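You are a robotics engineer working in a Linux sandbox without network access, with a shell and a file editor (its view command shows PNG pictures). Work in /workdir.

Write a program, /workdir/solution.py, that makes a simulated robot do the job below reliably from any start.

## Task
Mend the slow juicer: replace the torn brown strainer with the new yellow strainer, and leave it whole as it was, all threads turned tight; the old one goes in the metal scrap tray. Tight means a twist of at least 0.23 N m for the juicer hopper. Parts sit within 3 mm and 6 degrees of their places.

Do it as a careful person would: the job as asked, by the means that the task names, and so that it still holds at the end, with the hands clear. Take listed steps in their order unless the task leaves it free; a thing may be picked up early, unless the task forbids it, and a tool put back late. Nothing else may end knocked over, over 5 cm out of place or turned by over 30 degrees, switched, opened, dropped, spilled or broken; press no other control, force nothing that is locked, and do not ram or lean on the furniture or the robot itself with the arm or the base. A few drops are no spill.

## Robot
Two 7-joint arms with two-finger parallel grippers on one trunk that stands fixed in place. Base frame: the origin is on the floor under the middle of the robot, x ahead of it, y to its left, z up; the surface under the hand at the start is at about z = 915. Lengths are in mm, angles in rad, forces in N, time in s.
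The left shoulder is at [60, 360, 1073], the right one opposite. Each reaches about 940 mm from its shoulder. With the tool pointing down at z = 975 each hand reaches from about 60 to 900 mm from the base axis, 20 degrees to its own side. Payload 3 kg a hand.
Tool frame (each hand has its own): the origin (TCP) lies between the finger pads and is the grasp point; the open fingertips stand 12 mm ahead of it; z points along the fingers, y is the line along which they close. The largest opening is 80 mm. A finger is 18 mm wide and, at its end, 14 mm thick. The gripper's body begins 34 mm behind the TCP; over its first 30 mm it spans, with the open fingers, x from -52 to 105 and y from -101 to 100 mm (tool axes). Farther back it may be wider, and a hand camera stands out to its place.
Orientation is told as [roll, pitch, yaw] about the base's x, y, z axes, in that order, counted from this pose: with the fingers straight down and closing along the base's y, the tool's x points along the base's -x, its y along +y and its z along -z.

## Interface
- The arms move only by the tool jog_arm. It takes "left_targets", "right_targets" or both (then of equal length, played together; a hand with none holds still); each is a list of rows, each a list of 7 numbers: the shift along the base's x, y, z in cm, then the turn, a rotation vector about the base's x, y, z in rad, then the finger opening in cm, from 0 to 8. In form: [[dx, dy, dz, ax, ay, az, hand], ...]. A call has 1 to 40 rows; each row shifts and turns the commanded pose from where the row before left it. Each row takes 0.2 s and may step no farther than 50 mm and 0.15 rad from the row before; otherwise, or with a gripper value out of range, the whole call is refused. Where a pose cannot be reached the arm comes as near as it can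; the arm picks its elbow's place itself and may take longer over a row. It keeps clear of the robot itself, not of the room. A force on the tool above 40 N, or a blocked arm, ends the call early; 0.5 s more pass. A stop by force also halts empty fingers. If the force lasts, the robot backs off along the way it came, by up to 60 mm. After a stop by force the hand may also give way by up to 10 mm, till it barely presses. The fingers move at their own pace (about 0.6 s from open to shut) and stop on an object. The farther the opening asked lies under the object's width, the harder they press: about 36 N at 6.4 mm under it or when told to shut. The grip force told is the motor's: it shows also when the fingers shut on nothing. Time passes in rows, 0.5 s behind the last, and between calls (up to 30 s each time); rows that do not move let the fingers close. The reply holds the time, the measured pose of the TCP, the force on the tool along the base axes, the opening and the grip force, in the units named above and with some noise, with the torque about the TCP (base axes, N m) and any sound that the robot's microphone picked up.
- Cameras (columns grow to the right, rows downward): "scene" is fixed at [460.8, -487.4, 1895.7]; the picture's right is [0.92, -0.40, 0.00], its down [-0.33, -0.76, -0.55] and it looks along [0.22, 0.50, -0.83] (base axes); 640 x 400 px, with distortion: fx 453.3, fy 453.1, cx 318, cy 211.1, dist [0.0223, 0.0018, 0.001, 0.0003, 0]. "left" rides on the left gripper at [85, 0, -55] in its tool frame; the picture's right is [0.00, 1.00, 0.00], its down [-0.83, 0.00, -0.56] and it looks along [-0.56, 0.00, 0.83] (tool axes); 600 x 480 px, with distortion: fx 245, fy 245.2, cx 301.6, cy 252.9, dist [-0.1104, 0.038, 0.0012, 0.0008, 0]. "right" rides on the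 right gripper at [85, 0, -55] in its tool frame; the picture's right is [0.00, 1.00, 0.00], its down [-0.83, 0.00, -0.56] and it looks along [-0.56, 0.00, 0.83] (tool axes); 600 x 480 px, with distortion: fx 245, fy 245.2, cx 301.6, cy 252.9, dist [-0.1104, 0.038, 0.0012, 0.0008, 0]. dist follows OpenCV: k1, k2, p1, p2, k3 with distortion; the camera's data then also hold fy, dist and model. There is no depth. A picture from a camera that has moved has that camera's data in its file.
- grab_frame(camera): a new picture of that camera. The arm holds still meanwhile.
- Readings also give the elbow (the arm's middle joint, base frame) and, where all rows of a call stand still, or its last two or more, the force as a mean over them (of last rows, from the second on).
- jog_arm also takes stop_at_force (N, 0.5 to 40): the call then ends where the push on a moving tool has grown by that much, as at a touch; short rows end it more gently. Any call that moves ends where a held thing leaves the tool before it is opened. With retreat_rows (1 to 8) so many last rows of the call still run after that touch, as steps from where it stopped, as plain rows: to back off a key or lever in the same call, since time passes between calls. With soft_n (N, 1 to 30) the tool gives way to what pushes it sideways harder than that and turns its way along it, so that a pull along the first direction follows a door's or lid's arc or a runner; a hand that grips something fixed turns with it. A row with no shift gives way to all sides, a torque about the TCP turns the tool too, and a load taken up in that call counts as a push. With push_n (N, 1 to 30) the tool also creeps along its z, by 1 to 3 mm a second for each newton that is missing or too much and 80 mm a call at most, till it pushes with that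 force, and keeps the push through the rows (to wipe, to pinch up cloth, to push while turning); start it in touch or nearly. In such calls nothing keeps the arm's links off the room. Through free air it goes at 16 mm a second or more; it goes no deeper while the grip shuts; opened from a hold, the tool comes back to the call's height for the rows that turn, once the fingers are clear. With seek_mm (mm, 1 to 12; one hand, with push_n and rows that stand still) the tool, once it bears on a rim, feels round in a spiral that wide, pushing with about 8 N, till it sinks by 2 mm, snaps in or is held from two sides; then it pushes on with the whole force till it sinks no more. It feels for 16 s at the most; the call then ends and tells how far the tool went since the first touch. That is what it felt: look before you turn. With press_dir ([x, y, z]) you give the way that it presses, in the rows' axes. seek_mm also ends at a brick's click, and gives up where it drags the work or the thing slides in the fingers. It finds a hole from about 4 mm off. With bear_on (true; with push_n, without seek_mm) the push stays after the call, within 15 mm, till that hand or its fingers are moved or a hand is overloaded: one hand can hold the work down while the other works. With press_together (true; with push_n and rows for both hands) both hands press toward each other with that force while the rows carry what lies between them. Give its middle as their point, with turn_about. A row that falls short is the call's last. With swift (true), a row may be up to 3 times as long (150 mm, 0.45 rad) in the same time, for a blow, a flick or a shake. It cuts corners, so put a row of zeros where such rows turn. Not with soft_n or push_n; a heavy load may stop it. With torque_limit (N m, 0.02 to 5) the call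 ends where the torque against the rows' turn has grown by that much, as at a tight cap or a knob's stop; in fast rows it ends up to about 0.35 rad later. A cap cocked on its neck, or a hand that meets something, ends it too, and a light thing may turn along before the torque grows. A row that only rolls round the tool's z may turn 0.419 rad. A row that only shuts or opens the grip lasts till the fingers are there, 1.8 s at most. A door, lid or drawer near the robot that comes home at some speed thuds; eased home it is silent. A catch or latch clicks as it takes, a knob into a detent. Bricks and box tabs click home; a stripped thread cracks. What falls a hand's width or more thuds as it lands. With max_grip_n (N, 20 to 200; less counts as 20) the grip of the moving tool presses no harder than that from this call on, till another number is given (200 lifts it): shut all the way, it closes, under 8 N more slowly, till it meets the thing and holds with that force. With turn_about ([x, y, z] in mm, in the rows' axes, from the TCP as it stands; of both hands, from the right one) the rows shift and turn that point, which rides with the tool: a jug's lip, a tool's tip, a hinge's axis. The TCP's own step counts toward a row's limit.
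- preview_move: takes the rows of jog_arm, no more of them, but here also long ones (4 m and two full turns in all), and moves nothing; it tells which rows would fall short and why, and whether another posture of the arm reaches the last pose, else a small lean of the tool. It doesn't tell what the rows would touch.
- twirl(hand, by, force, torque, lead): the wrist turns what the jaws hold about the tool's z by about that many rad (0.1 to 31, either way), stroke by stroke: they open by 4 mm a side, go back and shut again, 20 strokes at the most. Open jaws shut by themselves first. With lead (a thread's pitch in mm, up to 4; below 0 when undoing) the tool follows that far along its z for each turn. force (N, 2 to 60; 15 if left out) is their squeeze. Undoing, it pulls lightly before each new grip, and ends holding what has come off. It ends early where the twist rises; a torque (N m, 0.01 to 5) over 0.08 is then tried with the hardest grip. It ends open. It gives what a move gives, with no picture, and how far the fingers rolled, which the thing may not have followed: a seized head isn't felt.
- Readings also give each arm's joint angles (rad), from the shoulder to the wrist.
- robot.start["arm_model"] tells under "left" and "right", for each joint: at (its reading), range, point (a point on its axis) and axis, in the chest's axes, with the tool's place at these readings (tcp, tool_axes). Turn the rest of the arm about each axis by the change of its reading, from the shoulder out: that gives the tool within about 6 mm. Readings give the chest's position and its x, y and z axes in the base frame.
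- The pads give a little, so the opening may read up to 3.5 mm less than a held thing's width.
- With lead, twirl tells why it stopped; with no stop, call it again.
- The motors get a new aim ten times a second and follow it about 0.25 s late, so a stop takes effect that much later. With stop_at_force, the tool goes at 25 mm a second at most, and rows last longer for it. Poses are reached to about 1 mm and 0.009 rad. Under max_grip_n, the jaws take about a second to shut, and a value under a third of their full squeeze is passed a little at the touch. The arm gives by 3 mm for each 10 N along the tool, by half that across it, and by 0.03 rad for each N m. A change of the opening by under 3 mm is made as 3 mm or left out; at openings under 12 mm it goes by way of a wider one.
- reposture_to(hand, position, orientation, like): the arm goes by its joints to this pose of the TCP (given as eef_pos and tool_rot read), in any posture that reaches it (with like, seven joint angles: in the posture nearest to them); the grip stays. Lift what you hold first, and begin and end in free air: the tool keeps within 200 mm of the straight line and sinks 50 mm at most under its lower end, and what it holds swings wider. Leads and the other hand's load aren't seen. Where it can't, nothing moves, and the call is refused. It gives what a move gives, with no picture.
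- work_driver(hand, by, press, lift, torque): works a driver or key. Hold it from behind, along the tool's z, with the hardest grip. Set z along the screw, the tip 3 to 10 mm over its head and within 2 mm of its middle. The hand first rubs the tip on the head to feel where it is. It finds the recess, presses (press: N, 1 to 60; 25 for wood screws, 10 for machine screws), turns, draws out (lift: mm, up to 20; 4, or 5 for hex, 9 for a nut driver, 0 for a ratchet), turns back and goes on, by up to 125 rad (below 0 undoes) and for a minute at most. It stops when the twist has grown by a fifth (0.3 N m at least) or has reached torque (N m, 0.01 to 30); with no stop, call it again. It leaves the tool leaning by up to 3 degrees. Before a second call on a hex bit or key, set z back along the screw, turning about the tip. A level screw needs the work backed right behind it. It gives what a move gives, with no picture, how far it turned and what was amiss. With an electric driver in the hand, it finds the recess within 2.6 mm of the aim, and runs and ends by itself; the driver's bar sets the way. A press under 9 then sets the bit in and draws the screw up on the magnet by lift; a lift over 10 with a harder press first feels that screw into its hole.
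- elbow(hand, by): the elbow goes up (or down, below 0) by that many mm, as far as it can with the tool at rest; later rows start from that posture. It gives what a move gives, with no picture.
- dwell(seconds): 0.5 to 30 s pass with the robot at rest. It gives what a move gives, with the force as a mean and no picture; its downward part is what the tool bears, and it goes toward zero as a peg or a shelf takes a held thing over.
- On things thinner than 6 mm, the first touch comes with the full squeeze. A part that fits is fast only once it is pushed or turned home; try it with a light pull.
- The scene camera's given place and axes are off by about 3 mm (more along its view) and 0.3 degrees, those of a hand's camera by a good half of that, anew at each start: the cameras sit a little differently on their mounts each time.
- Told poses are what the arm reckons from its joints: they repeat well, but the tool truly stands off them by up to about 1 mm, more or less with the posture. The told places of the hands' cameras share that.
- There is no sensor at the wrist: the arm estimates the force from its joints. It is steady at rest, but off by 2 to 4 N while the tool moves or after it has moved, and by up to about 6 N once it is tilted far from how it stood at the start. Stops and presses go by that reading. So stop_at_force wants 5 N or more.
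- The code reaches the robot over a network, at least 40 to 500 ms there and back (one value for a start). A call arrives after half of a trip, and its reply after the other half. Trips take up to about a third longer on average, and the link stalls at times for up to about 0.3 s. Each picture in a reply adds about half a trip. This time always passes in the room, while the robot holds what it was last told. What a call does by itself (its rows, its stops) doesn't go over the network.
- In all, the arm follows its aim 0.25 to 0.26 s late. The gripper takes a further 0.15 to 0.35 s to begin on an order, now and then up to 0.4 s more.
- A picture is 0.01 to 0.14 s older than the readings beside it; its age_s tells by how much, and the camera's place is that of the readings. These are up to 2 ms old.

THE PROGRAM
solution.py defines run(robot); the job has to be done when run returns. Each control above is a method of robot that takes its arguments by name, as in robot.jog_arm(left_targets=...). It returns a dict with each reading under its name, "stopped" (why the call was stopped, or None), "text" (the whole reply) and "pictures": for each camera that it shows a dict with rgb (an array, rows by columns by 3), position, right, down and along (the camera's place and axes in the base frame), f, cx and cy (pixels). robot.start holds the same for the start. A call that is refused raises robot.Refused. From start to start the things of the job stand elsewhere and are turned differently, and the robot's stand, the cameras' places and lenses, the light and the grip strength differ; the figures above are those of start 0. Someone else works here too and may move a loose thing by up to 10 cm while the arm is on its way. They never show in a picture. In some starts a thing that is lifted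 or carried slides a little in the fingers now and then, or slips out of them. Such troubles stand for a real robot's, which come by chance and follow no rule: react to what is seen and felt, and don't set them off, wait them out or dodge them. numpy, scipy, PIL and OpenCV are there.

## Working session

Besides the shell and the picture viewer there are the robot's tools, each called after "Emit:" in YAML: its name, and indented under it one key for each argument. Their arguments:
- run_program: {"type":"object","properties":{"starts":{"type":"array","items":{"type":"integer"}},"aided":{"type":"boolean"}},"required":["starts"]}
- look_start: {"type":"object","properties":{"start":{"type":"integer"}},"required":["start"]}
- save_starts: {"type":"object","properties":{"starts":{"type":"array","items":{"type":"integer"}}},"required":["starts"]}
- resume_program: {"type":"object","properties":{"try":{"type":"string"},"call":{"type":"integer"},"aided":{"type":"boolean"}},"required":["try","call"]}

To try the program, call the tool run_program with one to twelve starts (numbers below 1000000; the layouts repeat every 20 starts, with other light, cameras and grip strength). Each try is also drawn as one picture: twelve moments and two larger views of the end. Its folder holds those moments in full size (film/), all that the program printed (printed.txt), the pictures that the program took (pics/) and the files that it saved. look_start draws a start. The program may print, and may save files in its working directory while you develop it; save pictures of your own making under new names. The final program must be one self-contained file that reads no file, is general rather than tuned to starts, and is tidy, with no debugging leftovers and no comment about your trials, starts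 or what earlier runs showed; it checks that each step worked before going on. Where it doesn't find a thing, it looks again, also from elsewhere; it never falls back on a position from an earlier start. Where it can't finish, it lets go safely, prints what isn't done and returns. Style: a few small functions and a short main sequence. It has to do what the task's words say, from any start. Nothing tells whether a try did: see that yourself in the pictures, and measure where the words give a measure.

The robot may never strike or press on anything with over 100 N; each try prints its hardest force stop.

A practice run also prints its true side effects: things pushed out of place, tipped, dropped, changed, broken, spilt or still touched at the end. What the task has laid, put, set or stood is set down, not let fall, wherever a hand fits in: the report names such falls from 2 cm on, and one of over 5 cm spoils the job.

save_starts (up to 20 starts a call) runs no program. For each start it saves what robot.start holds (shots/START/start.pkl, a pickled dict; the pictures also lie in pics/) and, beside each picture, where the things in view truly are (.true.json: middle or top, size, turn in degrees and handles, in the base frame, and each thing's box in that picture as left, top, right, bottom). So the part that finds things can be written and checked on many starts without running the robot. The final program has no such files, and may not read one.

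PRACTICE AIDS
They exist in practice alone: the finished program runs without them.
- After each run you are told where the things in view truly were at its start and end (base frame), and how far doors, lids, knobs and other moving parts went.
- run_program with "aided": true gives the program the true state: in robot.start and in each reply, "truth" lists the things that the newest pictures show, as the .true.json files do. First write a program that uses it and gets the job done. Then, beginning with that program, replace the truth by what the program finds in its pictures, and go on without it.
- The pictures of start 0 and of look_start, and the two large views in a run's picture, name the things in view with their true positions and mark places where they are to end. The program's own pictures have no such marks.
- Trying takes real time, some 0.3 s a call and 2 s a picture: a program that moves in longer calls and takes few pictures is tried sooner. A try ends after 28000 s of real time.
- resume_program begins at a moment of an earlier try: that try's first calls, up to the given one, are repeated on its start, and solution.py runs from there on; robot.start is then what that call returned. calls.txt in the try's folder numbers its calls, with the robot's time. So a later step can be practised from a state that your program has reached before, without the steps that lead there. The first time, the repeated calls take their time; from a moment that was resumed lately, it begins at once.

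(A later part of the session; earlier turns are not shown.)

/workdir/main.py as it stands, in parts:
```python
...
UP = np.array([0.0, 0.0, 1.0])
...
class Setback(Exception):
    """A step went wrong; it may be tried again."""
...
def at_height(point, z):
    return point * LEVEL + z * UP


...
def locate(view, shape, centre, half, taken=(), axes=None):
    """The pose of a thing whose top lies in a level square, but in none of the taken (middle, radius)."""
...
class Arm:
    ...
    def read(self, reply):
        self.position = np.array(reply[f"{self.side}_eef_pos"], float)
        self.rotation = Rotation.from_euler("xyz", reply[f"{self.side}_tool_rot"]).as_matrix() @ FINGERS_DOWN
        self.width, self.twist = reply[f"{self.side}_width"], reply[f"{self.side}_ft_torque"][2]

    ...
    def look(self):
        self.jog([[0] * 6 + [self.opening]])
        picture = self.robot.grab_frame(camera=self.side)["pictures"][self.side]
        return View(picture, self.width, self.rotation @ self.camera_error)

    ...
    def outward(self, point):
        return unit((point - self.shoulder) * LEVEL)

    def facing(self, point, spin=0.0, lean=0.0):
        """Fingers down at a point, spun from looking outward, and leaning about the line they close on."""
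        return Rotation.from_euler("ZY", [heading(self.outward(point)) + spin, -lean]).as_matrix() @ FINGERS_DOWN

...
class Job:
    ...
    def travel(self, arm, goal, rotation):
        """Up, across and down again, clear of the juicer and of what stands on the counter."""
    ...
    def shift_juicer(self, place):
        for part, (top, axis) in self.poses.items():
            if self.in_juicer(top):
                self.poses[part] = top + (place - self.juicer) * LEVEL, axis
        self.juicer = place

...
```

```bash
cd /workdir && cp main.py solution.py && wc -l solution.py && cat solution.py | sed -n 1,420p
```

```text
837 solution.py
"""Mend the slow juicer: take it apart, swap the torn strainer for the new one, rebuild it.

Lengths are in mm, in the base frame. A thing's pose is the middle of its top and its axis.
Things are found by fitting their outlines to the edges in the hand cameras' pictures.
"""
from collections import namedtuple
from functools import partial

import cv2
import numpy as np
from scipy.spatial.transform import Rotation

UP = np.array([0.0, 0.0, 1.0])
LEVEL = np.array([1.0, 1.0, 0.0])
FINGERS_DOWN = np.diag([-1.0, 1.0, -1.0])
FINGERTIPS = 12.0  # ahead of the TCP
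COUNTER = 915.0
TRAY_FLOOR, TRAY_RIM = COUNTER + 4, COUNTER + 28
SPOUT_TOP, SPOUT_REACH = COUNTER + 160, 118
ASLANT = -0.8  # the hand's lean when it takes a fallen part to stand it up
TIGHT = 0.4  # N m, with a margin over the 0.23 that the hopper needs
THREAD_TURN, THREAD_RISE = 1.6, 1.45  # the hopper's thread: its length in rad, and mm per rad

# profile: (radius, height from the top), foot first; rings: further circles on it;
# shade: a circle on it and the range of its brightness beside the counter's;
# least: the edge match that counts as seen; slack: its freedom in height and tilt;
# round_from: the height from which it is truly round.
Shape = namedtuple("Shape", "profile rings shade least slack round_from", defaults=(-np.inf,))
PLUG = Shape(((20.5, -80), (22.7, -78), (22.7, -25.5), (28.4, -25.4), (28, -20.5), (13, -20), (13, -2), (11.8, -0.4)),
             (), (8, 0, 0.6, 9), 0.4, (2, 0.003))
FUNNEL = Shape(((73.5, -85), (73.5, -71.5), (27, -53), (27, 0)), ((24.5, 0),), (50, -62, 0, 0.65), 0.45, (4, 0.1))
SCREW = Shape(((20, -72), (25.5, -34), (9, -19), (8.7, -0.8)), (), (5, 0, 0, 0.65), 0.4, (0.3, 0.003), -20)
BASKET = Shape(((30, -72), (30, -64), (47, -10.1), (50, -10), (50, 0)), ((46, 0),), (30, 0, 0, 0.7), 0.6, (5, 0.15))
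EMPTY_BOWL = Shape(((69, -84), (16.5, -70), (15.5, -64)), ((69, 0),), (40, -76, 0.5, 9), 0.4, (0.3, 0.003))
WHOLE_LID = FUNNEL._replace(profile=FUNNEL.profile + ((28.4, 0.1), (28, 4.5), (13, 5), (13, 23), (11.8, 24.6)),
                            rings=(), least=0.42, slack=(4, 0.003))

# seat: the height of its top in the juicer; entry: how far above that it first meets the juicer;
# grip: the TCP's height from its top; loose, firm: finger openings (cm); width: the reading when held;
# fallen: the tilt of its axis and the height of its top when it lies on its side.
# The strainers are held from inside, by spreading the fingers against the rim.
Part = namedtuple("Part", "name shape seat entry grip loose firm width fallen", defaults=(0,) * 6)
BOWL = Part("bowl", EMPTY_BOWL, COUNTER + 205)
OLD = Part("torn strainer", BASKET, COUNTER + 203, 10, 1, 4.5, 7, 63.3, (1.26, 51))
NEW = OLD._replace(name="new strainer")
AUGER = Part("auger", SCREW, COUNTER + 213, 24, -6, 4.5, 0, 17.2, (1.38, 34))
HOPPER = Part("hopper", FUNNEL, COUNTER + 280, 10, -17, 8, 0, 54)
PUSHER = Part("pusher", PLUG, COUNTER + 305, 55, -4.5, 5, 0, 24.3, (1.46, 31))


class Setback(Exception):
    """A step went wrong; it may be tried again."""


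# ---------------------------------------------------------------- geometry

def unit(vector):
    return vector / np.linalg.norm(vector, axis=-1, keepdims=True)


def apart(a, b):
    return np.linalg.norm(np.subtract(a, b)[..., :2], axis=-1)


def at_height(point, z):
    return point * LEVEL + z * UP


def heading(vector):
    return np.arctan2(vector[..., 1], vector[..., 0])


def turn(vector):
    return Rotation.from_rotvec(vector).as_matrix()


def tipped_to(axis):
    """The least turn that takes the vertical to this axis."""
    return turn(np.cross(UP, axis) / np.sinc(np.arccos(np.clip(axis[2], -1, 1)) / np.pi))


def turn_between(start, end):
    return Rotation.from_matrix(end @ start.T).as_rotvec()


def tilted_axes(tilt, count):
    return [turn(UP * a) @ [np.sin(tilt), 0, np.cos(tilt)] for a in np.arange(count) * 2 * np.pi / count]


def lies(axis):
    return axis[2] < 0.6


def grid(half, step):
    line = np.arange(-half + step / 2, half, step)
    return np.stack(np.meshgrid(line, line, [0.0], indexing="ij"), -1).reshape(-1, 3)


def height(part):
    return -part.shape.profile[0][1]


def radius(part):
    return max(r for r, _ in part.shape.profile + part.shape.rings)


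# ---------------------------------------------------------------- seeing

def sample(image, uv):
    uv = uv.astype(np.float32)
    return cv2.remap(image, uv[..., 0], uv[..., 1], cv2.INTER_LINEAR)


class View:
    """A hand camera's picture with its colours, its edge directions and its lens."""

    def __init__(self, picture, opening, correction):
        self.picture, self.opening = picture, opening
        self.eye = np.array(picture["position"], float) + correction
        self.axes = np.array([picture[k] for k in ("right", "down", "along")], float)
        lab = cv2.cvtColor(picture["rgb"].astype(np.float32) / 255, cv2.COLOR_RGB2Lab) * np.float32([1, 1.5, 1.5])
        self.lab = cv2.GaussianBlur(lab, (0, 0), 0.7)
        clear = self.shows(np.dstack(np.indices(lab.shape[:2])[::-1]))
        self.brightness = np.percentile(lab[clear, 0], 75)
        gy, gx = np.gradient(cv2.GaussianBlur(lab, (0, 0), 1.2), axis=(0, 1))
        xx, yy, xy = (gx * gx).sum(2), (gy * gy).sum(2), (gx * gy).sum(2)
        doubled = np.dstack([xx - yy, 2 * xy]) * (clear / (xx + yy + 1))[..., None]
        self.directions = cv2.GaussianBlur(doubled.astype(np.float32), (0, 0), 1.2)

    def project(self, points):
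        lens = self.picture
        rays = (points - self.eye) @ self.axes.T
        x, y = (np.clip(rays[..., k] / np.maximum(rays[..., 2], 1), -3, 3) for k in (0, 1))
        k1, k2, p1, p2, k3 = lens["dist"]
        r2 = x * x + y * y
        gain = 1 + r2 * (k1 + r2 * (k2 + r2 * k3))
        u = x * gain + 2 * p1 * x * y + p2 * (r2 + 2 * x * x)
        v = y * gain + 2 * p2 * x * y + p1 * (r2 + 2 * y * y)
        return np.stack([lens["f"] * u + lens["cx"], lens["fy"] * v + lens["cy"]], -1)

    def shows(self, uv):
        """Which of these pixels lie in the picture and are not covered by the hand."""
        u, v = uv[..., 0], uv[..., 1]
        below = v - self.picture["cy"]
        between_fingers = (abs(u - self.picture["cx"]) < 1.1 * self.opening) & (below < 165)
        return (u > 4) & (u < self.lab.shape[1] - 4) & (v > 4) & ((below < 61) | between_fingers)

    def normals(self, points, tangents):
        return unit(self.project(points + 0.1 * tangents) - self.project(points) + 1e-9)[:, ::-1] * [1, -1]

    def match(self, points, tangents, shifts):
        """How well the picture's edges run along this outline (-1 to 1), for each shift of it."""
        a, b = self.normals(points, tangents).T
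        seen = sample(self.directions, self.project(points + shifts[:, None]))
        return (seen * np.c_[a * a - b * b, 2 * a * b]).sum(2).mean(1)

    def nearest_edges(self, uv, normals, span):
        """How far along each normal the next edge lies (px), and whether there is one."""
        steps = np.arange(-span - 1, span + 1.1, 0.5)
        lines = uv[:, None] + steps[:, None] * normals[:, None]
        aside = 1.5 * normals[:, None, ::-1] * [1, -1]
        colour = sum(sample(self.lab, lines + k * aside) for k in (-1, 0, 1)) / 3
        slope = np.linalg.norm(colour[:, 2:] - colour[:, :-2], axis=2)
        before, here, after, steps = slope[:, :-2], slope[:, 1:-1], slope[:, 2:], steps[2:-2]
        peaks = here * ((here >= before) & (here >= after))
        best = np.arange(len(uv)), np.argmax(peaks * np.exp(-(steps / span) ** 2), 1)
        fraction = 0.25 * (before - after)[best] / np.minimum((before - 2 * here + after)[best], -1e-6)
        return steps[best[1]] + fraction, peaks[best] > 1.2

    def shade_fits(self, shape, top, axis):
        r, z, low, high = shape.shade
        circle = top + z * axis + r * np.array(tilted_axes(np.pi / 2, 16)) @ tipped_to(axis).T
        return low < np.median(sample(self.lab, self.project(circle[None]))[..., 0]) / self.brightness < high


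def outline(shape, top, axis, eye):
    """Points and tangents along those edges of a round thing that the eye can see."""
    frame = tipped_to(axis)
    eye = (eye - top) @ frame
    rows = [(r, a, z, 1, 0, 0) for r, z in shape.profile + shape.rings
            for a in np.linspace(0, 2 * np.pi, int(12 + 1.2 * r), endpoint=False)]
    for (r0, z0), (r1, z1) in zip(shape.profile, shape.profile[1:]):
        flare = (r1 - r0) / (z1 - z0)
        grazing = (r0 - flare * (z0 - eye[2])) / (np.hypot(eye[0], eye[1]) + 1e-6)
        if abs(grazing) < 1:
            rows += [(r0 + flare * (z - z0), heading(eye) + side * np.arccos(grazing), z, 0, flare, 1)
                     for z in np.arange(z0 + 2, z1, 3) for side in (-1, 1)]
    r, a, z, around, out, up = np.array(rows).T
    points = np.c_[r * np.cos(a), r * np.sin(a), z]
    tangents = np.c_[out * np.cos(a) - around * np.sin(a), out * np.sin(a) + around * np.cos(a), up]
    radii, heights = np.array(shape.profile).T
    rays = points[:, None] + np.arange(1, 120, 2)[:, None] * unit(eye - points)[:, None]
    seen = ~(apart(rays, UP) < np.interp(rays[..., 2], heights, radii, 0, 0) - 0.3).any(1)
    return top + points[seen] @ frame.T, tangents[seen] @ frame.T


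def tray_outline(middle, yaw, _eye):
    """Points and tangents along the rim and the floor of the square tray."""
    side = np.array([(half, along, z) for half, z in ((74, 0), (66, TRAY_FLOOR - TRAY_RIM))
                     for along in np.linspace(-52, 52, 10)])
    frames = [turn(UP * (yaw + k * np.pi / 2)) for k in range(4)]
    return middle + np.vstack([side @ f.T for f in frames]), np.repeat([f[:, 1] for f in frames], len(side), 0)


def search(view, edges, centre, half, variants, step=3):
    """(match, place, variant) for the best place in each tile of a level square, best first."""
    tile = min(half, 30)
    shifts, peaks = grid(tile, step), []
    for middle in centre + grid(half, 2 * tile):
        for variant in variants:
            matches = view.match(*edges(middle, variant, view.eye), shifts)
            peaks.append((matches.max(), middle + shifts[matches.argmax()], variant))
    return sorted(peaks, key=lambda peak: -peak[0])


def fit(view, shape, top, axis, slack, spans):
    """Pull a pose onto the edges near it. slack: its freedom sideways, in height and in tilt."""
    scale = np.repeat(slack, (2, 1, 2))
    across = tipped_to(axis)[:, :2]
    change, now_top, now_axis = np.zeros(5), top, axis
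    for span in spans:
        points, tangents = outline(shape, now_top, now_axis, view.eye)
        uv, normals = view.project(points), view.normals(points, tangents)
        miss, good = view.nearest_edges(uv, normals, span)
        good &= view.shows(uv) & ((points - now_top) @ now_axis > shape.round_from)
        motions = list(np.eye(3)) + [np.cross(about, points - now_top) for about in across.T]
        slopes = np.array([((view.project(points + 1e-3 * s * m) - uv) * normals).sum(1) * 1e3
                           for m, s in zip(motions, scale)]).T
        step = np.zeros(5)
        for _ in range(5):
            weights = 0.1 * good / (1 + ((miss - slopes @ step) * 3 / span) ** 2) ** 2
            step = np.linalg.solve(slopes.T * weights @ slopes + np.eye(5), slopes.T @ (weights * miss) - change)
        change += step
        now_top, now_axis = top + (change * scale)[:3], turn(across @ (change * scale)[3:]) @ axis
    points, tangents = outline(shape, now_top, now_axis, view.eye)
    in_sight = max(view.shows(view.project(points)).mean(), 0.6)
    return view.match(points, tangents, np.zeros((1, 3)))[0] / in_sight, now_top, now_axis


def best_fit(view, shape, guesses, slack):
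    """The best (top, axis) that any of the guesses leads to, or None if none is good enough."""
    fits = [fit(view, shape, top, axis, slack, spans)
            for top, axis in guesses for spans in ((3, 2, 2), (8, 6, 4, 3, 2, 2))]
    score, *pose = max(fits, key=lambda f: f[0], default=(0,))
    return tuple(pose) if score > shape.least else None


def locate(view, shape, centre, half, taken=(), axes=None):
    """The pose of a thing whose top lies in a level square, but in none of the taken (middle, radius)."""
    edges = partial(outline, shape)
    axes = axes or [UP] + (tilted_axes(0.26, 8) if shape.slack[1] > 0.05 else [])
    peaks = [(top, axis) for _, top, axis in search(view, edges, centre, half, axes)[:200]
             if view.shade_fits(shape, top, axis) and all(apart(top, middle) > r for middle, r in taken)]
    guesses = [search(view, edges, top, 3, [axis], step=1)[0][1:] for top, axis in peaks[:8]]
    return best_fit(view, shape, guesses, (6, *shape.slack))


def locate_fallen(view, part, centre, half, taken=()):
    tilt, z = part.fallen
    shape = part.shape._replace(least=min(part.shape.least - 0.04, 0.42), slack=(2, 0.1), round_from=-np.inf)
    return locate(view, shape, at_height(centre, COUNTER + z), half, taken, tilted_axes(tilt, 24))


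def locate_tray(view, centre, half, least):
    score, middle, _ = search(view, tray_outline, at_height(centre, TRAY_RIM), half, np.radians(range(0, 90, 6)))[0]
    return middle if score > least else None


def free_counter(view, centre, half=480, step=4):
    """Places on the counter, and how much bare counter lies all round each."""
    places = at_height(centre, COUNTER) + grid(half, step)
    uv = view.project(places).reshape(2 * half // step, -1, 2)
    colour = cv2.GaussianBlur(cv2.medianBlur(sample(view.lab, uv), 5), (0, 0), 1)
    slope = np.linalg.norm(np.dstack(np.gradient(colour, axis=(0, 1))), axis=2)
    bare = np.pad(view.shows(uv) & (slope < 2), 1).astype(np.uint8)
    _, labels, sizes, _ = cv2.connectedComponentsWithStats(bare, connectivity=4)
    counter = labels == 1 + np.argmax(sizes[1:, cv2.CC_STAT_AREA])
    return places, step * cv2.distanceTransform(counter.astype(np.uint8), cv2.DIST_L2, 5)[1:-1, 1:-1].ravel()


# ---------------------------------------------------------------- one arm

class Arm:
    def __init__(self, robot, side):
        self.robot, self.side = robot, side
        self.sign = 1 if side == "left" else -1
        self.shoulder = np.array([60, 360 * self.sign, 1073.0])
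        self.lookouts = [np.array([x, y * self.sign, COUNTER + 415]) for x, y in ((480, 300), (560, 160), (540, 480))]
        self.spins = self.sign * 0.3 * np.arange(-10, 2)  # those that leave the wrist room to turn a thread
        self.opening, self.camera_error = 8.0, np.zeros(3)
        self.load = self.load_top = self.load_axis = None  # what is held, and its pose in the tool's frame
        self.spin, self.rest = 0.0, None  # how the hand was spun to take it, and where it may be put down
        self.blocked = []  # the poses on the way to which the hand has met something
        self.read(robot.start)

    def read(self, reply):
        self.position = np.array(reply[f"{self.side}_eef_pos"], float)
        self.rotation = Rotation.from_euler("xyz", reply[f"{self.side}_tool_rot"]).as_matrix() @ FINGERS_DOWN
        self.width, self.twist = reply[f"{self.side}_width"], reply[f"{self.side}_ft_torque"][2]

    def jog(self, rows, **options):
        """Play the rows; returns whether they were stopped."""
        for first in range(0, len(rows), 40):
            targets = np.array(rows[first:first + 40], float).tolist()
            reply = self.robot.jog_arm(**{f"{self.side}_targets": targets}, **options)
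            self.read(reply)
            if self.load and abs(self.width - self.load.width) > 3.5:
                name, self.load = self.load.name, None
                raise Setback(f"the {name} slipped out of the fingers")
            if reply["stopped"]:
                return True
        return False

    def move(self, goal, rotation=None, step=20, floor=None, touch=None):
        """Go straight to a pose, but not under the floor. With touch (N), returns whether it touched."""
        rotation = self.rotation if rotation is None else rotation
        for _ in range(2):
            swing = turn_between(self.rotation, rotation)
            count = 1 + int(max(np.linalg.norm(goal - self.position) / step, np.linalg.norm(swing) / 0.12))
            rows, place, facing = [], self.position, self.rotation
            for share in np.arange(1, count + 1) / count:
                to = self.position + share * (goal - self.position)
                to[2] = max(to[2], floor(to) if floor else 0)
                leaning = self.leaning(to, turn(share * swing) @ self.rotation)
                shift, twist = (to - place) / 10, turn_between(facing, leaning)
                parts = 1 + int(max(np.linalg.norm(shift) / 4, np.linalg.norm(twist) / 0.145))
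                rows += [[*shift / parts, *twist / parts, self.opening]] * parts
                place, facing = to, leaning
            if self.jog(rows, **({"stop_at_force": touch} if touch else {})):
                if touch:
                    return True
                break
            if np.linalg.norm(place - self.position) < 5:
                return False
        raise Setback(f"the {self.side} hand did not get where it was sent")

    def settle(self, goal, rotation, tip=np.zeros(3)):
        """Go to a pose and trim it until the tip (a point in the tool's frame) is truly over its place."""
        self.move(goal, rotation)
        for _ in range(4):
            miss = (goal + rotation @ tip - self.position - self.rotation @ tip) * LEVEL
            if np.linalg.norm(miss) < 0.6:
                return
            self.move(self.position + miss)

    def fingers(self, *openings):
        self.opening = openings[-1]
        rows = [[0] * 6 + [opening] for opening in openings + openings[-1:]]
        if self.jog(rows):
            self.jog(rows[-2:])

    def release(self):
        """Let go of the load where it stands; returns the pose of it."""
        part, self.load = self.load, None
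        pose = self.position + self.rotation @ self.load_top, self.rotation @ self.load_axis
        if part.firm < part.loose:
            self.fingers(part.loose)
            return pose
        start, inward = self.position + 1.5 * UP, -self.rotation @ self.load_axis
        self.move(start)  # spread fingers push down as they close, so ease them off
        self.fingers(*np.linspace(part.firm, part.loose, 6)[1:])
        for _ in range(4):  # a rim that clings to a finger is felt, and comes off, when the hand dips
            if not self.move(start + 10 * inward, step=3, touch=9):
                break
            self.move(start - 5 * inward)
        return pose

    def screw(self, angle, sink=0.0):
        """Aim that much lower, then turn along the hopper's thread; returns the twist felt."""
        count = 1 + int(abs(angle) / 0.12)
        self.jog([[0, 0, -sink / 10, 0, 0, 0, self.opening]]
                 + [[0, 0, THREAD_RISE * angle / count / 10, 0, 0, angle / count, self.opening]] * count)
        return self.twist

    def look(self):
        self.jog([[0] * 6 + [self.opening]])
        picture = self.robot.grab_frame(camera=self.side)["pictures"][self.side]
        return View(picture, self.width, self.rotation @ self.camera_error)

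    def measure_load(self, view):
        """Update the pose of the load in the fingers; returns how far down them it has slid."""
        part = self.load
        if part is not AUGER:  # the fingers hide the auger's only round end
            axis = self.rotation @ self.load_axis
            beside = self.rotation @ (self.load_top - (self.load_top @ self.load_axis) * self.load_axis)
            guesses = [(self.position + beside - z * axis, axis) for z in np.arange(part.grip, FINGERTIPS + 1, 3)]
            pose = best_fit(view, part.shape, guesses, (2, 3, 0.04))
            if not pose:
                return np.inf
            self.load_top, self.load_axis = (pose[0] - self.position) @ self.rotation, pose[1] @ self.rotation
        return self.position[2] - self.load_height() - part.grip

    def load_height(self):
        return (self.position + self.rotation @ self.load_top)[2]

    def outward(self, point):
        return unit((point - self.shoulder) * LEVEL)

    def facing(self, point, spin=0.0, lean=0.0):
        """Fingers down at a point, spun from looking outward, and leaning about the line they close on."""
        return Rotation.from_euler("ZY", [heading(self.outward(point)) + spin, -lean]).as_matrix() @ FINGERS_DOWN

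    def spin_of(self, point, ahead):
        """The spin, within the wrist's range, at which the hand's short side looks this way."""
        return self.sign * ((self.sign * (heading(ahead) - heading(self.outward(point))) + 3.9) % (2 * np.pi) - 3.9)

    def wrist(self, point, rotation):
        flange = point - 207 * rotation[:, 2]
        return flange + 88 * rotation @ unit((self.shoulder - flange) @ rotation * LEVEL)

    def reaches(self, point, rotation):
        return np.linalg.norm(self.wrist(point, rotation) - self.shoulder) < 708

    def hull(self, point, rotation):
        """Middles and radii of balls that cover the hand, its camera and the forearm at this pose."""
        hand = point + np.array([[0, 65, -75], [0, -65, -75], [70, 0, -80], [0, 0, -140], [0, 0, -207]]) @ rotation.T
        wrist = self.wrist(point, rotation)
        elbow = self.shoulder + 0.4 * (wrist - self.shoulder) * LEVEL + 200 * UP
        return np.vstack([hand, np.linspace(wrist, elbow, 8)]), np.r_[[42] * 4, 60, [90] * 8]
```

```bash
cd /workdir && sed -n 420,830p solution.py
```

```text
    def was_blocked(self, point, rotation):
        return any(apart(point, there) < 40 and np.allclose(rotation, way, atol=0.2) for there, way in self.blocked)

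    def leaning(self, point, rotation):
        """This rotation, with the fingers swung outward as far as the reach demands."""
        for lean in np.arange(0, 0.7, 0.02):
            leaning = turn(lean * np.cross(self.outward(point), UP)) @ rotation
            if self.reaches(point, leaning):
                return leaning
        raise Setback(f"a place is out of the {self.side} arm's reach")

    def holding_at(self, top, spin=0.0):
        """The tool's pose that holds the load upright with its top at this point."""
        level = tipped_to(self.rotation @ self.load_axis).T @ self.rotation
        rotation = turn(UP * (heading(self.outward(top)) + self.spin + spin - heading(-level[:, 0]))) @ level
        return top - rotation @ self.load_top, rotation


# ---------------------------------------------------------------- the job

class Job:
    def __init__(self, robot):
        self.left, self.right = Arm(robot, "left"), Arm(robot, "right")
        self.poses = {}  # where each part that is not in a hand was last known to be
        self.counter = {}  # the bare places within each arm's sight
        self.juicer = self.tray = None

    def in_juicer(self, top):
        return apart(top, self.juicer) < 60 and top[2] > BOWL.seat - 40

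    def seat(self, part):
        return at_height(self.juicer, part.seat)

    def floor(self, points, part=None):
        """The lowest height at which the TCP may pass these points, with or without a part in the hand."""
        stack = max(top[2] for other, (top, _) in self.poses.items() if other is not part)
        hanging = FINGERTIPS + (height(part) if part else 10)
        return hanging + np.interp(apart(points, self.juicer), [165, 265], [stack + 8, COUNTER + 115])

    def crowding(self, arm, part, place, rotation):
        """How deep the hand or the forearm would come into the room that the juicer and the other parts need."""
        balls, radii = arm.hull(place, rotation)
        things = [(top, radius(other)) for other, (top, _) in self.poses.items() if other is not part]
        things.append((at_height(self.juicer, SPOUT_TOP), SPOUT_REACH))
        return max(0, *(np.max(radii + np.minimum(r - apart(balls, top), top[2] - balls[:, 2])) for top, r in things))

    def clearest(self, arm, part, ways):
        """The key of that (reluctance, place, rotation) in reach which is least crowded and least disliked."""
        costs = {key: reluctance + 0.02 * self.crowding(arm, part, *pose) + 2 * arm.was_blocked(*pose)
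                 for key, (reluctance, *pose) in ways.items() if arm.reaches(*pose)}
        if min(costs.values(), default=np.inf) > 2:
            raise Setback(f"the hand has no room at the {part.name}")
        return min(costs, key=costs.get)

    def travel(self, arm, goal, rotation):
        """Up, across and down again, clear of the juicer and of what stands on the counter."""
        floor = partial(self.floor, part=arm.load)
        spins = arm.spin_of(arm.position, -arm.rotation[:, 0]), arm.spin_of(goal, -rotation[:, 0])
        if apart(goal, arm.position) > 30 or np.ptp(spins) > 2.5:
            if arm.position[2] < floor(arm.position) - 2:
                arm.move(at_height(arm.position, floor(arm.position)))
            if np.ptp(spins) > 2.5:  # the shortest turn could run the wrist into its stop
                arm.move(arm.position, arm.facing(arm.position, np.mean(spins)))
            arm.move(goal, rotation, floor=floor)
        there = np.linalg.norm(goal - arm.position) < 3 and np.allclose(rotation, arm.rotation, atol=0.02)
        if not there and arm.move(goal, rotation, touch=15):
            arm.blocked.append((goal, rotation))
            arm.move(arm.position + 30 * UP)
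            raise Setback(f"something is in the {arm.side} hand's way")

    def withdraw(self, arm):
        if self.poses:
            self.travel(arm, arm.lookouts[0], FINGERS_DOWN)

    def scan(self, arm, finder, name):
        """Look from one high place after another until the finder has a result."""
        for lookout in arm.lookouts:
            arm.move(lookout, FINGERS_DOWN)
            view, centre = arm.look(), lookout + [120, 0, 0]
            if arm not in self.counter:
                self.counter[arm] = free_counter(view, centre)
            found = finder(view, centre)
            if found is not None:
                return found
        raise Setback(f"the {name} was not found")

    def survey(self):
        self.tray = self.scan(self.right, partial(locate_tray, half=330, least=0.72), "scrap tray")
        self.right.move(self.right.lookouts[0], FINGERS_DOWN)
        spare = self.scan(self.left, lambda view, centre: locate(
            view, BASKET._replace(least=0.65), at_height(centre, COUNTER + 78), 330), NEW.name)
        self.juicer, _ = self.scan(self.left, lambda view, centre: locate(
            view, WHOLE_LID, at_height(centre, HOPPER.seat), 330), "juicer")
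        self.poses = {part: (self.seat(part), UP) for part in (BOWL, OLD, AUGER, HOPPER, PUSHER)}
        self.poses[NEW] = spare[0], UP
        self.calibrate(self.left, WHOLE_LID, self.seat(HOPPER), 62)

    def calibrate(self, arm, shape, top, above):
        """See the juicer from three sides; that tells its axis from the error in the camera's place."""
        shape, level, equations, sightings = shape._replace(slack=(5, 0.003)), top[2], [], []
        for spin in (1.4, 0, -1.4):
            place = at_height(top, level + above) - 25 * arm.outward(top)
            self.travel(arm, place, arm.facing(place, spin))
            view = arm.look()
            found = locate(view, shape, top, 30) or locate(view, shape, top, 120)
            if not found:
                raise Setback("the juicer was not seen from close by")
            top = found[0]
            equations.append(np.c_[np.eye(3)[:, :2], -arm.rotation])
            sightings.append(top - level * UP)
        solution = np.linalg.lstsq(np.vstack(equations), np.concatenate(sightings), rcond=None)[0]
        if np.abs(np.vstack(equations) @ solution - np.concatenate(sightings)).max() > 3:
            raise Setback("the views of the juicer disagree")
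        arm.camera_error = arm.camera_error + solution[2:]
        self.shift_juicer(np.r_[solution[:2], 0])

    def shift_juicer(self, place):
        for part, (top, axis) in self.poses.items():
            if self.in_juicer(top):
                self.poses[part] = top + (place - self.juicer) * LEVEL, axis
        self.juicer = place

    def look_over(self, arm, top):
        """Views of the surroundings of a place: from right above it, then from beside that."""
        for aside in ([0, 0], [-90, 0], [0, 130], [0, -130]):
            place = top + turn(UP * heading(arm.outward(top))) @ [*aside, 90 if self.in_juicer(top) else 150]
            place[2] = max(place[2], self.floor(place) + 25)
            self.travel(arm, place, arm.facing(place))
            yield arm.look()

    def others(self, part):
        """The patches of counter on which the other parts stand."""
        return [(top, radius(other) + radius(part) - 10) for other, (top, _) in self.poses.items()
                if other is not part and (other is BOWL or not self.in_juicer(top))]

    def spot(self, view, part, near):
        """A part's pose anywhere near a point: in its seat, standing on the counter or lying there."""
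        return ((apart(near, self.juicer) < 120 and locate(view, part.shape, self.seat(part), 30))
                or locate(view, part.shape, at_height(near, COUNTER + height(part)), 240, self.others(part))
                or (part.fallen and locate_fallen(view, part, near, 240, self.others(part))))

    def find_again(self, arm, part):
        top, _ = self.poses[part]
        for view in self.look_over(arm, top):
            found = self.spot(view, part, top)
            if found:
                return found
        raise Setback(f"the {part.name} was not found")

    def find_juicer_again(self, arm):
        part = next(p for p in (HOPPER, NEW, OLD, BOWL) if p in self.poses and self.in_juicer(self.poses[p][0]))
        for view in self.look_over(arm, self.seat(part)):
            found = locate(view, part.shape, self.seat(part), 150)
            if found:
                return self.shift_juicer(found[0])
        raise Setback("the juicer was not found")

    def note(self, part, pose):
        """Record a part's pose and tell whether it is seated; the wide ones then show where the juicer stands."""
        top, axis = pose
        wide = radius(part) > 40
        seated = apart(top, self.juicer) < (40 if wide else 4) and abs(top[2] - part.seat) < 2.2 and axis[2] > 0.998
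        if seated and wide:
            self.shift_juicer(top * LEVEL)
        self.poses[part] = pose
        return seated

    def stance(self, arm, part):
        """Choose how to hold a part: within reach at both ends of its way, and clear of the juicer."""
        top, axis = self.poses[part]
        on_counter = not self.in_juicer(top) and not lies(axis)
        arm.rest = at_height(top, COUNTER) if on_counter else self.free_place(arm, part)
        if lies(axis):  # from aslant it can be stood up at once, from above only moved and turned round
            facing = partial(arm.facing, top, arm.spin_of(top, axis))
            ways = [(0, top, facing(ASLANT))]
            if part.shape is not BASKET:
                ways += [(0.1 + 0.3 * np.hypot(lean, roll), top, turn(roll * axis) @ facing(lean))
                         for lean in (-0.35, 0, 0.35) for roll in (-0.4, 0, 0.4)]
            return ways[self.clearest(arm, part, dict(enumerate(ways)))][2]
        ends = top + 22 * UP, arm.rest + (height(part) + 22) * UP, at_height(self.juicer, self.floor(self.juicer, part))
        ways = {(spin, lean): (abs(lean) + 0.15 * abs(spin), top + part.grip * UP, arm.facing(top, spin, lean))
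                for spin in arm.spins for lean in 0.05 * np.arange(-9, 10)
                if all(arm.reaches(end, arm.facing(end, spin, lean)) for end in ends)}
        arm.spin, lean = self.clearest(arm, part, ways)
        return tipped_to(axis) @ arm.facing(top, arm.spin, lean)

    def approach(self, arm, part):
        """Hover over a part, following it until a close look confirms its pose; returns the tool's rotation."""
        for _ in range(6):
            top, axis = self.poses[part]
            rotation = self.stance(arm, part)
            self.travel(arm, top + (55 * UP + 20 * axis if lies(axis) else 44 * axis + 15 * rotation[:, 0]), rotation)
            view = arm.look()
            close = not lies(axis) and locate(view, part.shape, top, 30)
            if not close and self.in_juicer(top):
                self.find_juicer_again(arm)
                continue
            close = close or self.spot(view, part, top)
            self.note(part, close or self.find_again(arm, part))
            if close and np.linalg.norm(close[0] - top) < 5 and np.linalg.norm(close[1] - axis) < 0.1:
                return turn(np.cross(axis, close[1])) @ rotation
        raise Setback(f"the {part.name} could not be pinned down")

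    def pick(self, arm, part):
        arm.fingers(part.loose)
        rotation = self.approach(arm, part)
        top, axis = self.poses[part]
        self.travel(arm, top + 22 * axis, rotation)
        arm.settle(top + 22 * axis, rotation)
        arm.move(top + part.grip * axis, step=4, touch=10)
        if np.linalg.norm(top + part.grip * axis - arm.position) > 3:
            raise Setback(f"the fingers met something on their way to the {part.name}")
        arm.fingers(part.firm)
        if abs(arm.width - part.width) > 3:
            raise Setback(f"the fingers missed the {part.name}")
        del self.poses[part]
        arm.load, arm.load_axis = part, unit(axis @ arm.rotation * [1, 0, 1])  # the fingers have centred it
        arm.load_top = (top - arm.position) @ arm.rotation * [1, 0, 1]
        if part is HOPPER and self.in_juicer(top):
            arm.screw(0.2, sink=4)  # pressed down, the juicer stays put while the thread comes loose
            arm.screw(THREAD_TURN, sink=-4)
        start = arm.position
        self.lift(arm, part.entry + 5 if self.in_juicer(top) else 20)
        if not lies(axis) and (arm.measure_load(arm.look()) > 6 or part.width - arm.width > 1.7):
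            arm.move(start, step=3, touch=7)
            arm.release()
            self.poses[part] = top, axis
            raise Setback(f"the {part.name} has slid in the fingers")

    def lift(self, arm, rise):
        part = arm.load
        if arm.move(arm.position + rise * UP, step=5, touch=15):
            self.poses[part] = arm.release()
            raise Setback(f"the {part.name} did not come free")

    def free_place(self, arm, part):
        """A bare place for a part: roomy, in easy reach, back from the edge and well clear of the juicer."""
        places, room = self.counter[arm]
        for middle, least in self.others(part):
            room = np.minimum(room, apart(places, middle) - least + radius(part) - 20)
        room = room - radius(part)
        away, reach = apart(places, self.juicer), apart(places, arm.shoulder)
        merit = (np.minimum(room, 30) - 0.2 * np.maximum(reach - 740, 0) - 0.3 * np.maximum(620 - reach, 0)
                 + 0.04 * np.minimum(away, 480) - 0.1 * np.maximum(away - 520, 0))
        merit[(room < 8) | (reach > 810) | (reach < 350) | (away < 240)] = -np.inf
        if merit.max() == -np.inf:
            raise Setback(f"there is no room for the {part.name}")
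        return places[merit.argmax()]

    def set_down(self, arm, ground):
        """Lower the load until it stands on the ground at this point, and let go."""
        part = arm.load
        top = ground + height(part) * UP
        self.travel(arm, *arm.holding_at(top + 36 * UP))
        if not arm.move(arm.position - 48 * UP, step=3, touch=7):
            raise Setback(f"the {part.name} met no ground")
        self.poses[part] = at_height(arm.release()[0], top[2]), UP
        arm.move(arm.position + 45 * UP)

    def park(self, arm):
        self.set_down(arm, arm.rest)

    def put_right(self, arm):
        """Stand a fallen load up; if it is held from above, lay it so that it can be taken from aslant."""
        part, arm.spin = arm.load, 0.0
        if arm.load_axis[2] < -0.7:
            top = arm.rest + height(part) * UP
            arm.spin = self.clearest(arm, part, {s: (0.1 * abs(s), *arm.holding_at(top, s)) for s in arm.spins})
            return self.park(arm)
        tilt, z = part.fallen
        top = arm.rest + z * UP
        spin = self.clearest(arm, part, {s: (0.1 * np.cos(s), top, arm.facing(top, s, ASLANT)) for s in arm.spins})
        lean = np.arccos(-arm.load_axis[2]) - tilt
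        self.travel(arm, top + 40 * UP - 30 * arm.facing(top, spin)[:, 0], arm.facing(top, spin, lean))
        arm.move(arm.position - 55 * UP, step=3, touch=7)
        self.poses[part] = arm.release()
        arm.move(arm.position + 45 * UP)

    def scrap(self, arm):
        for _ in range(5):
            self.travel(arm, *arm.holding_at(at_height(self.tray, COUNTER + 200)))
            view = arm.look()
            arm.measure_load(view)
            expected, self.tray = self.tray, locate_tray(view, self.tray, 150, 0.42)
            if self.tray is None:
                self.tray = expected
                raise Setback("the scrap tray was not seen under the hand")
            if apart(self.tray, expected) < 12:
                break
        self.set_down(arm, at_height(self.tray, TRAY_FLOOR))
        self.poses[OLD] = self.find_again(arm, OLD)
        if not self.scrapped(arm):
            raise Setback("the torn strainer is not in the tray")

    def scrapped(self, arm):
        """Whether the torn strainer, where it was last seen, is within the tray."""
        top, axis = self.poses[OLD]
        middle = top - axis * height(OLD) / 2
        if apart(middle, self.tray) > 100 or self.in_juicer(top):
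            return False
        trays = (locate_tray(view, self.tray, 120, 0.42) for view in self.look_over(arm, top))
        self.tray = next((tray for tray in trays if tray is not None), self.tray)
        return apart(middle, self.tray) < 30

    def insert(self, arm):
        """Lower the load into its seat in the juicer; where it catches, lift it and aim anew."""
        part = arm.load
        spin = THREAD_TURN if part is HOPPER else 0.0
        over = self.floor(self.juicer, part) - part.grip
        deep_enough = part.seat + (part.entry - 4 if part is AUGER else part.entry / 2 + 1)
        self.travel(arm, *arm.holding_at(at_height(self.juicer, over)))
        arm.move(*arm.holding_at(at_height(self.juicer, over), spin))
        for nudge in ([0, 0], [0, 0], [1.3, 0], [-1.3, 0], [0, 1.3], [0, -1.3]):
            view = arm.look()
            if arm.measure_load(view) == np.inf:
                raise Setback(f"the {part.name} sits askew in the fingers")
            neck = part is PUSHER and best_fit(view, FUNNEL, [(self.seat(HOPPER), UP)], (3, 0.5, 0.003))
            seat = at_height(neck[0] if neck else self.juicer, part.seat) + [*nudge, 0]
            ready = arm.holding_at(seat + (part.entry + 8) * UP, spin)
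            touched = arm.move(*ready, step=5, touch=7)
            if not touched:
                arm.settle(*ready, arm.load_top - height(part) * arm.load_axis)
                touched = arm.move(arm.position - (part.entry + 15) * UP, step=3, touch=7)
            if arm.load_height() > deep_enough:
                arm.measure_load(arm.look())
            if touched and arm.load_height() < deep_enough:
                return
            self.lift(arm, over - arm.load_height())
        raise Setback(f"the {part.name} does not go into its seat")

    def tighten(self, arm):
        """Press the hopper down and screw it on until two readings show the twist; returns whether they did."""
        arm.screw(-THREAD_TURN, sink=5)
        twists = [arm.screw(-0.06)]
        for _ in range(6):
            twists.append(arm.screw(-0.06))
            if np.mean(twists[-2:]) > TIGHT:
                return True
        return False

    def install(self, arm):
        part = arm.load
        self.insert(arm)
        fast = part is not HOPPER or self.tighten(arm)
        arm.release()
        self.poses[part] = self.seat(part), UP
        arm.move(at_height(arm.position, part.seat + 44))
        rotation = arm.facing(self.juicer, arm.spin)
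        arm.move(self.seat(part) + 44 * UP + 15 * rotation[:, 0], rotation)
        found = locate(arm.look(), part.shape, self.seat(part), 30)
        if not (found and self.note(part, found) and fast):
            raise Setback(f"the {part.name} is not {'seated' if fast else 'tight'}")

    def transfer(self, arm, part, deliver):
        """Pick a part up and deliver it; after a setback, free the hand, look again and start anew."""
        reason = "it kept falling over"
        for _ in range(8):
            try:
                self.pick(arm, part)
                if not lies(arm.rotation @ arm.load_axis):
                    return deliver(arm)
                self.put_right(arm)
            except Setback as setback:
                reason = setback
                self.recover(arm, part)
                if part is OLD and self.scrapped(arm):
                    return
        raise Setback(reason)

    def recover(self, arm, part):
        if arm.load:
            self.park(arm)
            self.find_juicer_again(arm)
            return
        arm.fingers(part.loose)
        lost = part not in self.poses
        if lost:
            top = self.seat(part) if self.in_juicer(arm.position) else at_height(arm.position, COUNTER + height(part))
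            self.poses[part] = top, UP
        arm.move(at_height(arm.position, max(arm.position[2], self.poses[part][0][2] + 44)))
        if lost:
            self.poses[part] = self.find_again(arm, part)

    def discard_old(self):
        """The arm on the tray's side takes the torn strainer out."""
        self.withdraw(self.left)
        self.calibrate(self.right, BASKET, self.seat(OLD), 48)
        self.transfer(self.right, OLD, self.scrap)
        self.withdraw(self.right)
        self.find_juicer_again(self.left)

    def finish(self):
        """Put down whatever is still held and take the hands away."""
        for arm in (self.left, self.right):
            try:
                if arm.load:
                    self.park(arm)
                self.withdraw(arm)
            except (Setback, arm.robot.Refused) as setback:
                print(f"The {arm.side} hand is not clear: {setback}.")


def run(robot):
    job = Job(robot)
    steps = [("find the juicer, the new strainer and the tray", job.survey)]
    steps += [(f"take the {part.name} off", partial(job.transfer, job.left, part, job.park))
              for part in (PUSHER, HOPPER, AUGER)]
    steps += [("put the torn strainer in the tray", job.discard_old)]
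    steps += [(f"fit the {part.name}", partial(job.transfer, job.left, part, job.install))
              for part in (NEW, AUGER, HOPPER, PUSHER)]
```

```bash
cd /workdir && cp main.py main_v3.py && python3 - <<'EOF'
s=open('main.py').read()
old=s[s.index("        shape, level, equations, sightings = shape._replace(slack=(5, 0.003)), top[2], [], []"):s.index("    def shift_juicer(self, place):")]
new='''        shape, level, equations, sightings = shape._replace(slack=(5, 0.003)), top[2], [], []
        for spin in (1.4, 0, -1.4) * 2:
            place = at_height(top, level + above) - 25 * arm.outward(top)
            self.travel(arm, place, arm.facing(place, spin))
            view = arm.look()
            found = locate(view, shape, top, 30) or locate(view, shape, top, 120)
            if not found:
                continue
            top = found[0]
            equations.append(np.c_[np.eye(3)[:, :2], -arm.rotation])
            sightings.append(top - level * UP)
            matrix, seen = np.vstack(equations[-3:]), np.concatenate(sightings[-3:])
            solution = np.linalg.lstsq(matrix, seen, rcond=None)[0]
            if len(sightings) >= 3 and np.abs(matrix @ solution - seen).max() < 3:
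                arm.camera_error = arm.camera_error + solution[2:]
                return self.shift_juicer(np.r_[solution[:2], 0])
        raise Setback("no three close views of the juicer agree")

'''
s=s.replace(old,new)
open('main.py','w').write(s)
EOF
tail -22 main.py; python3 -m pyflakes main.py; awk 'length>120' main.py; cp main.py solution.py
```

```text
                if arm.load:
                    self.park(arm)
                self.withdraw(arm)
            except (Setback, arm.robot.Refused) as setback:
                print(f"The {arm.side} hand is not clear: {setback}.")


def run(robot):
    job = Job(robot)
    steps = [("find the juicer, the new strainer and the tray", job.survey)]
    steps += [(f"take the {part.name} off", partial(job.transfer, job.left, part, job.park))
              for part in (PUSHER, HOPPER, AUGER)]
    steps += [("put the torn strainer in the tray", job.discard_old)]
    steps += [(f"fit the {part.name}", partial(job.transfer, job.left, part, job.install))
              for part in (NEW, AUGER, HOPPER, PUSHER)]
    try:
        while steps:
            steps[0][1]()
            steps.pop(0)
    except (Setback, robot.Refused) as reason:
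        print(f"Stopped because {reason}. Not done: {'; '.join(name for name, _ in steps)}.")
    job.finish()
python3.13: No module named pyflakes
```

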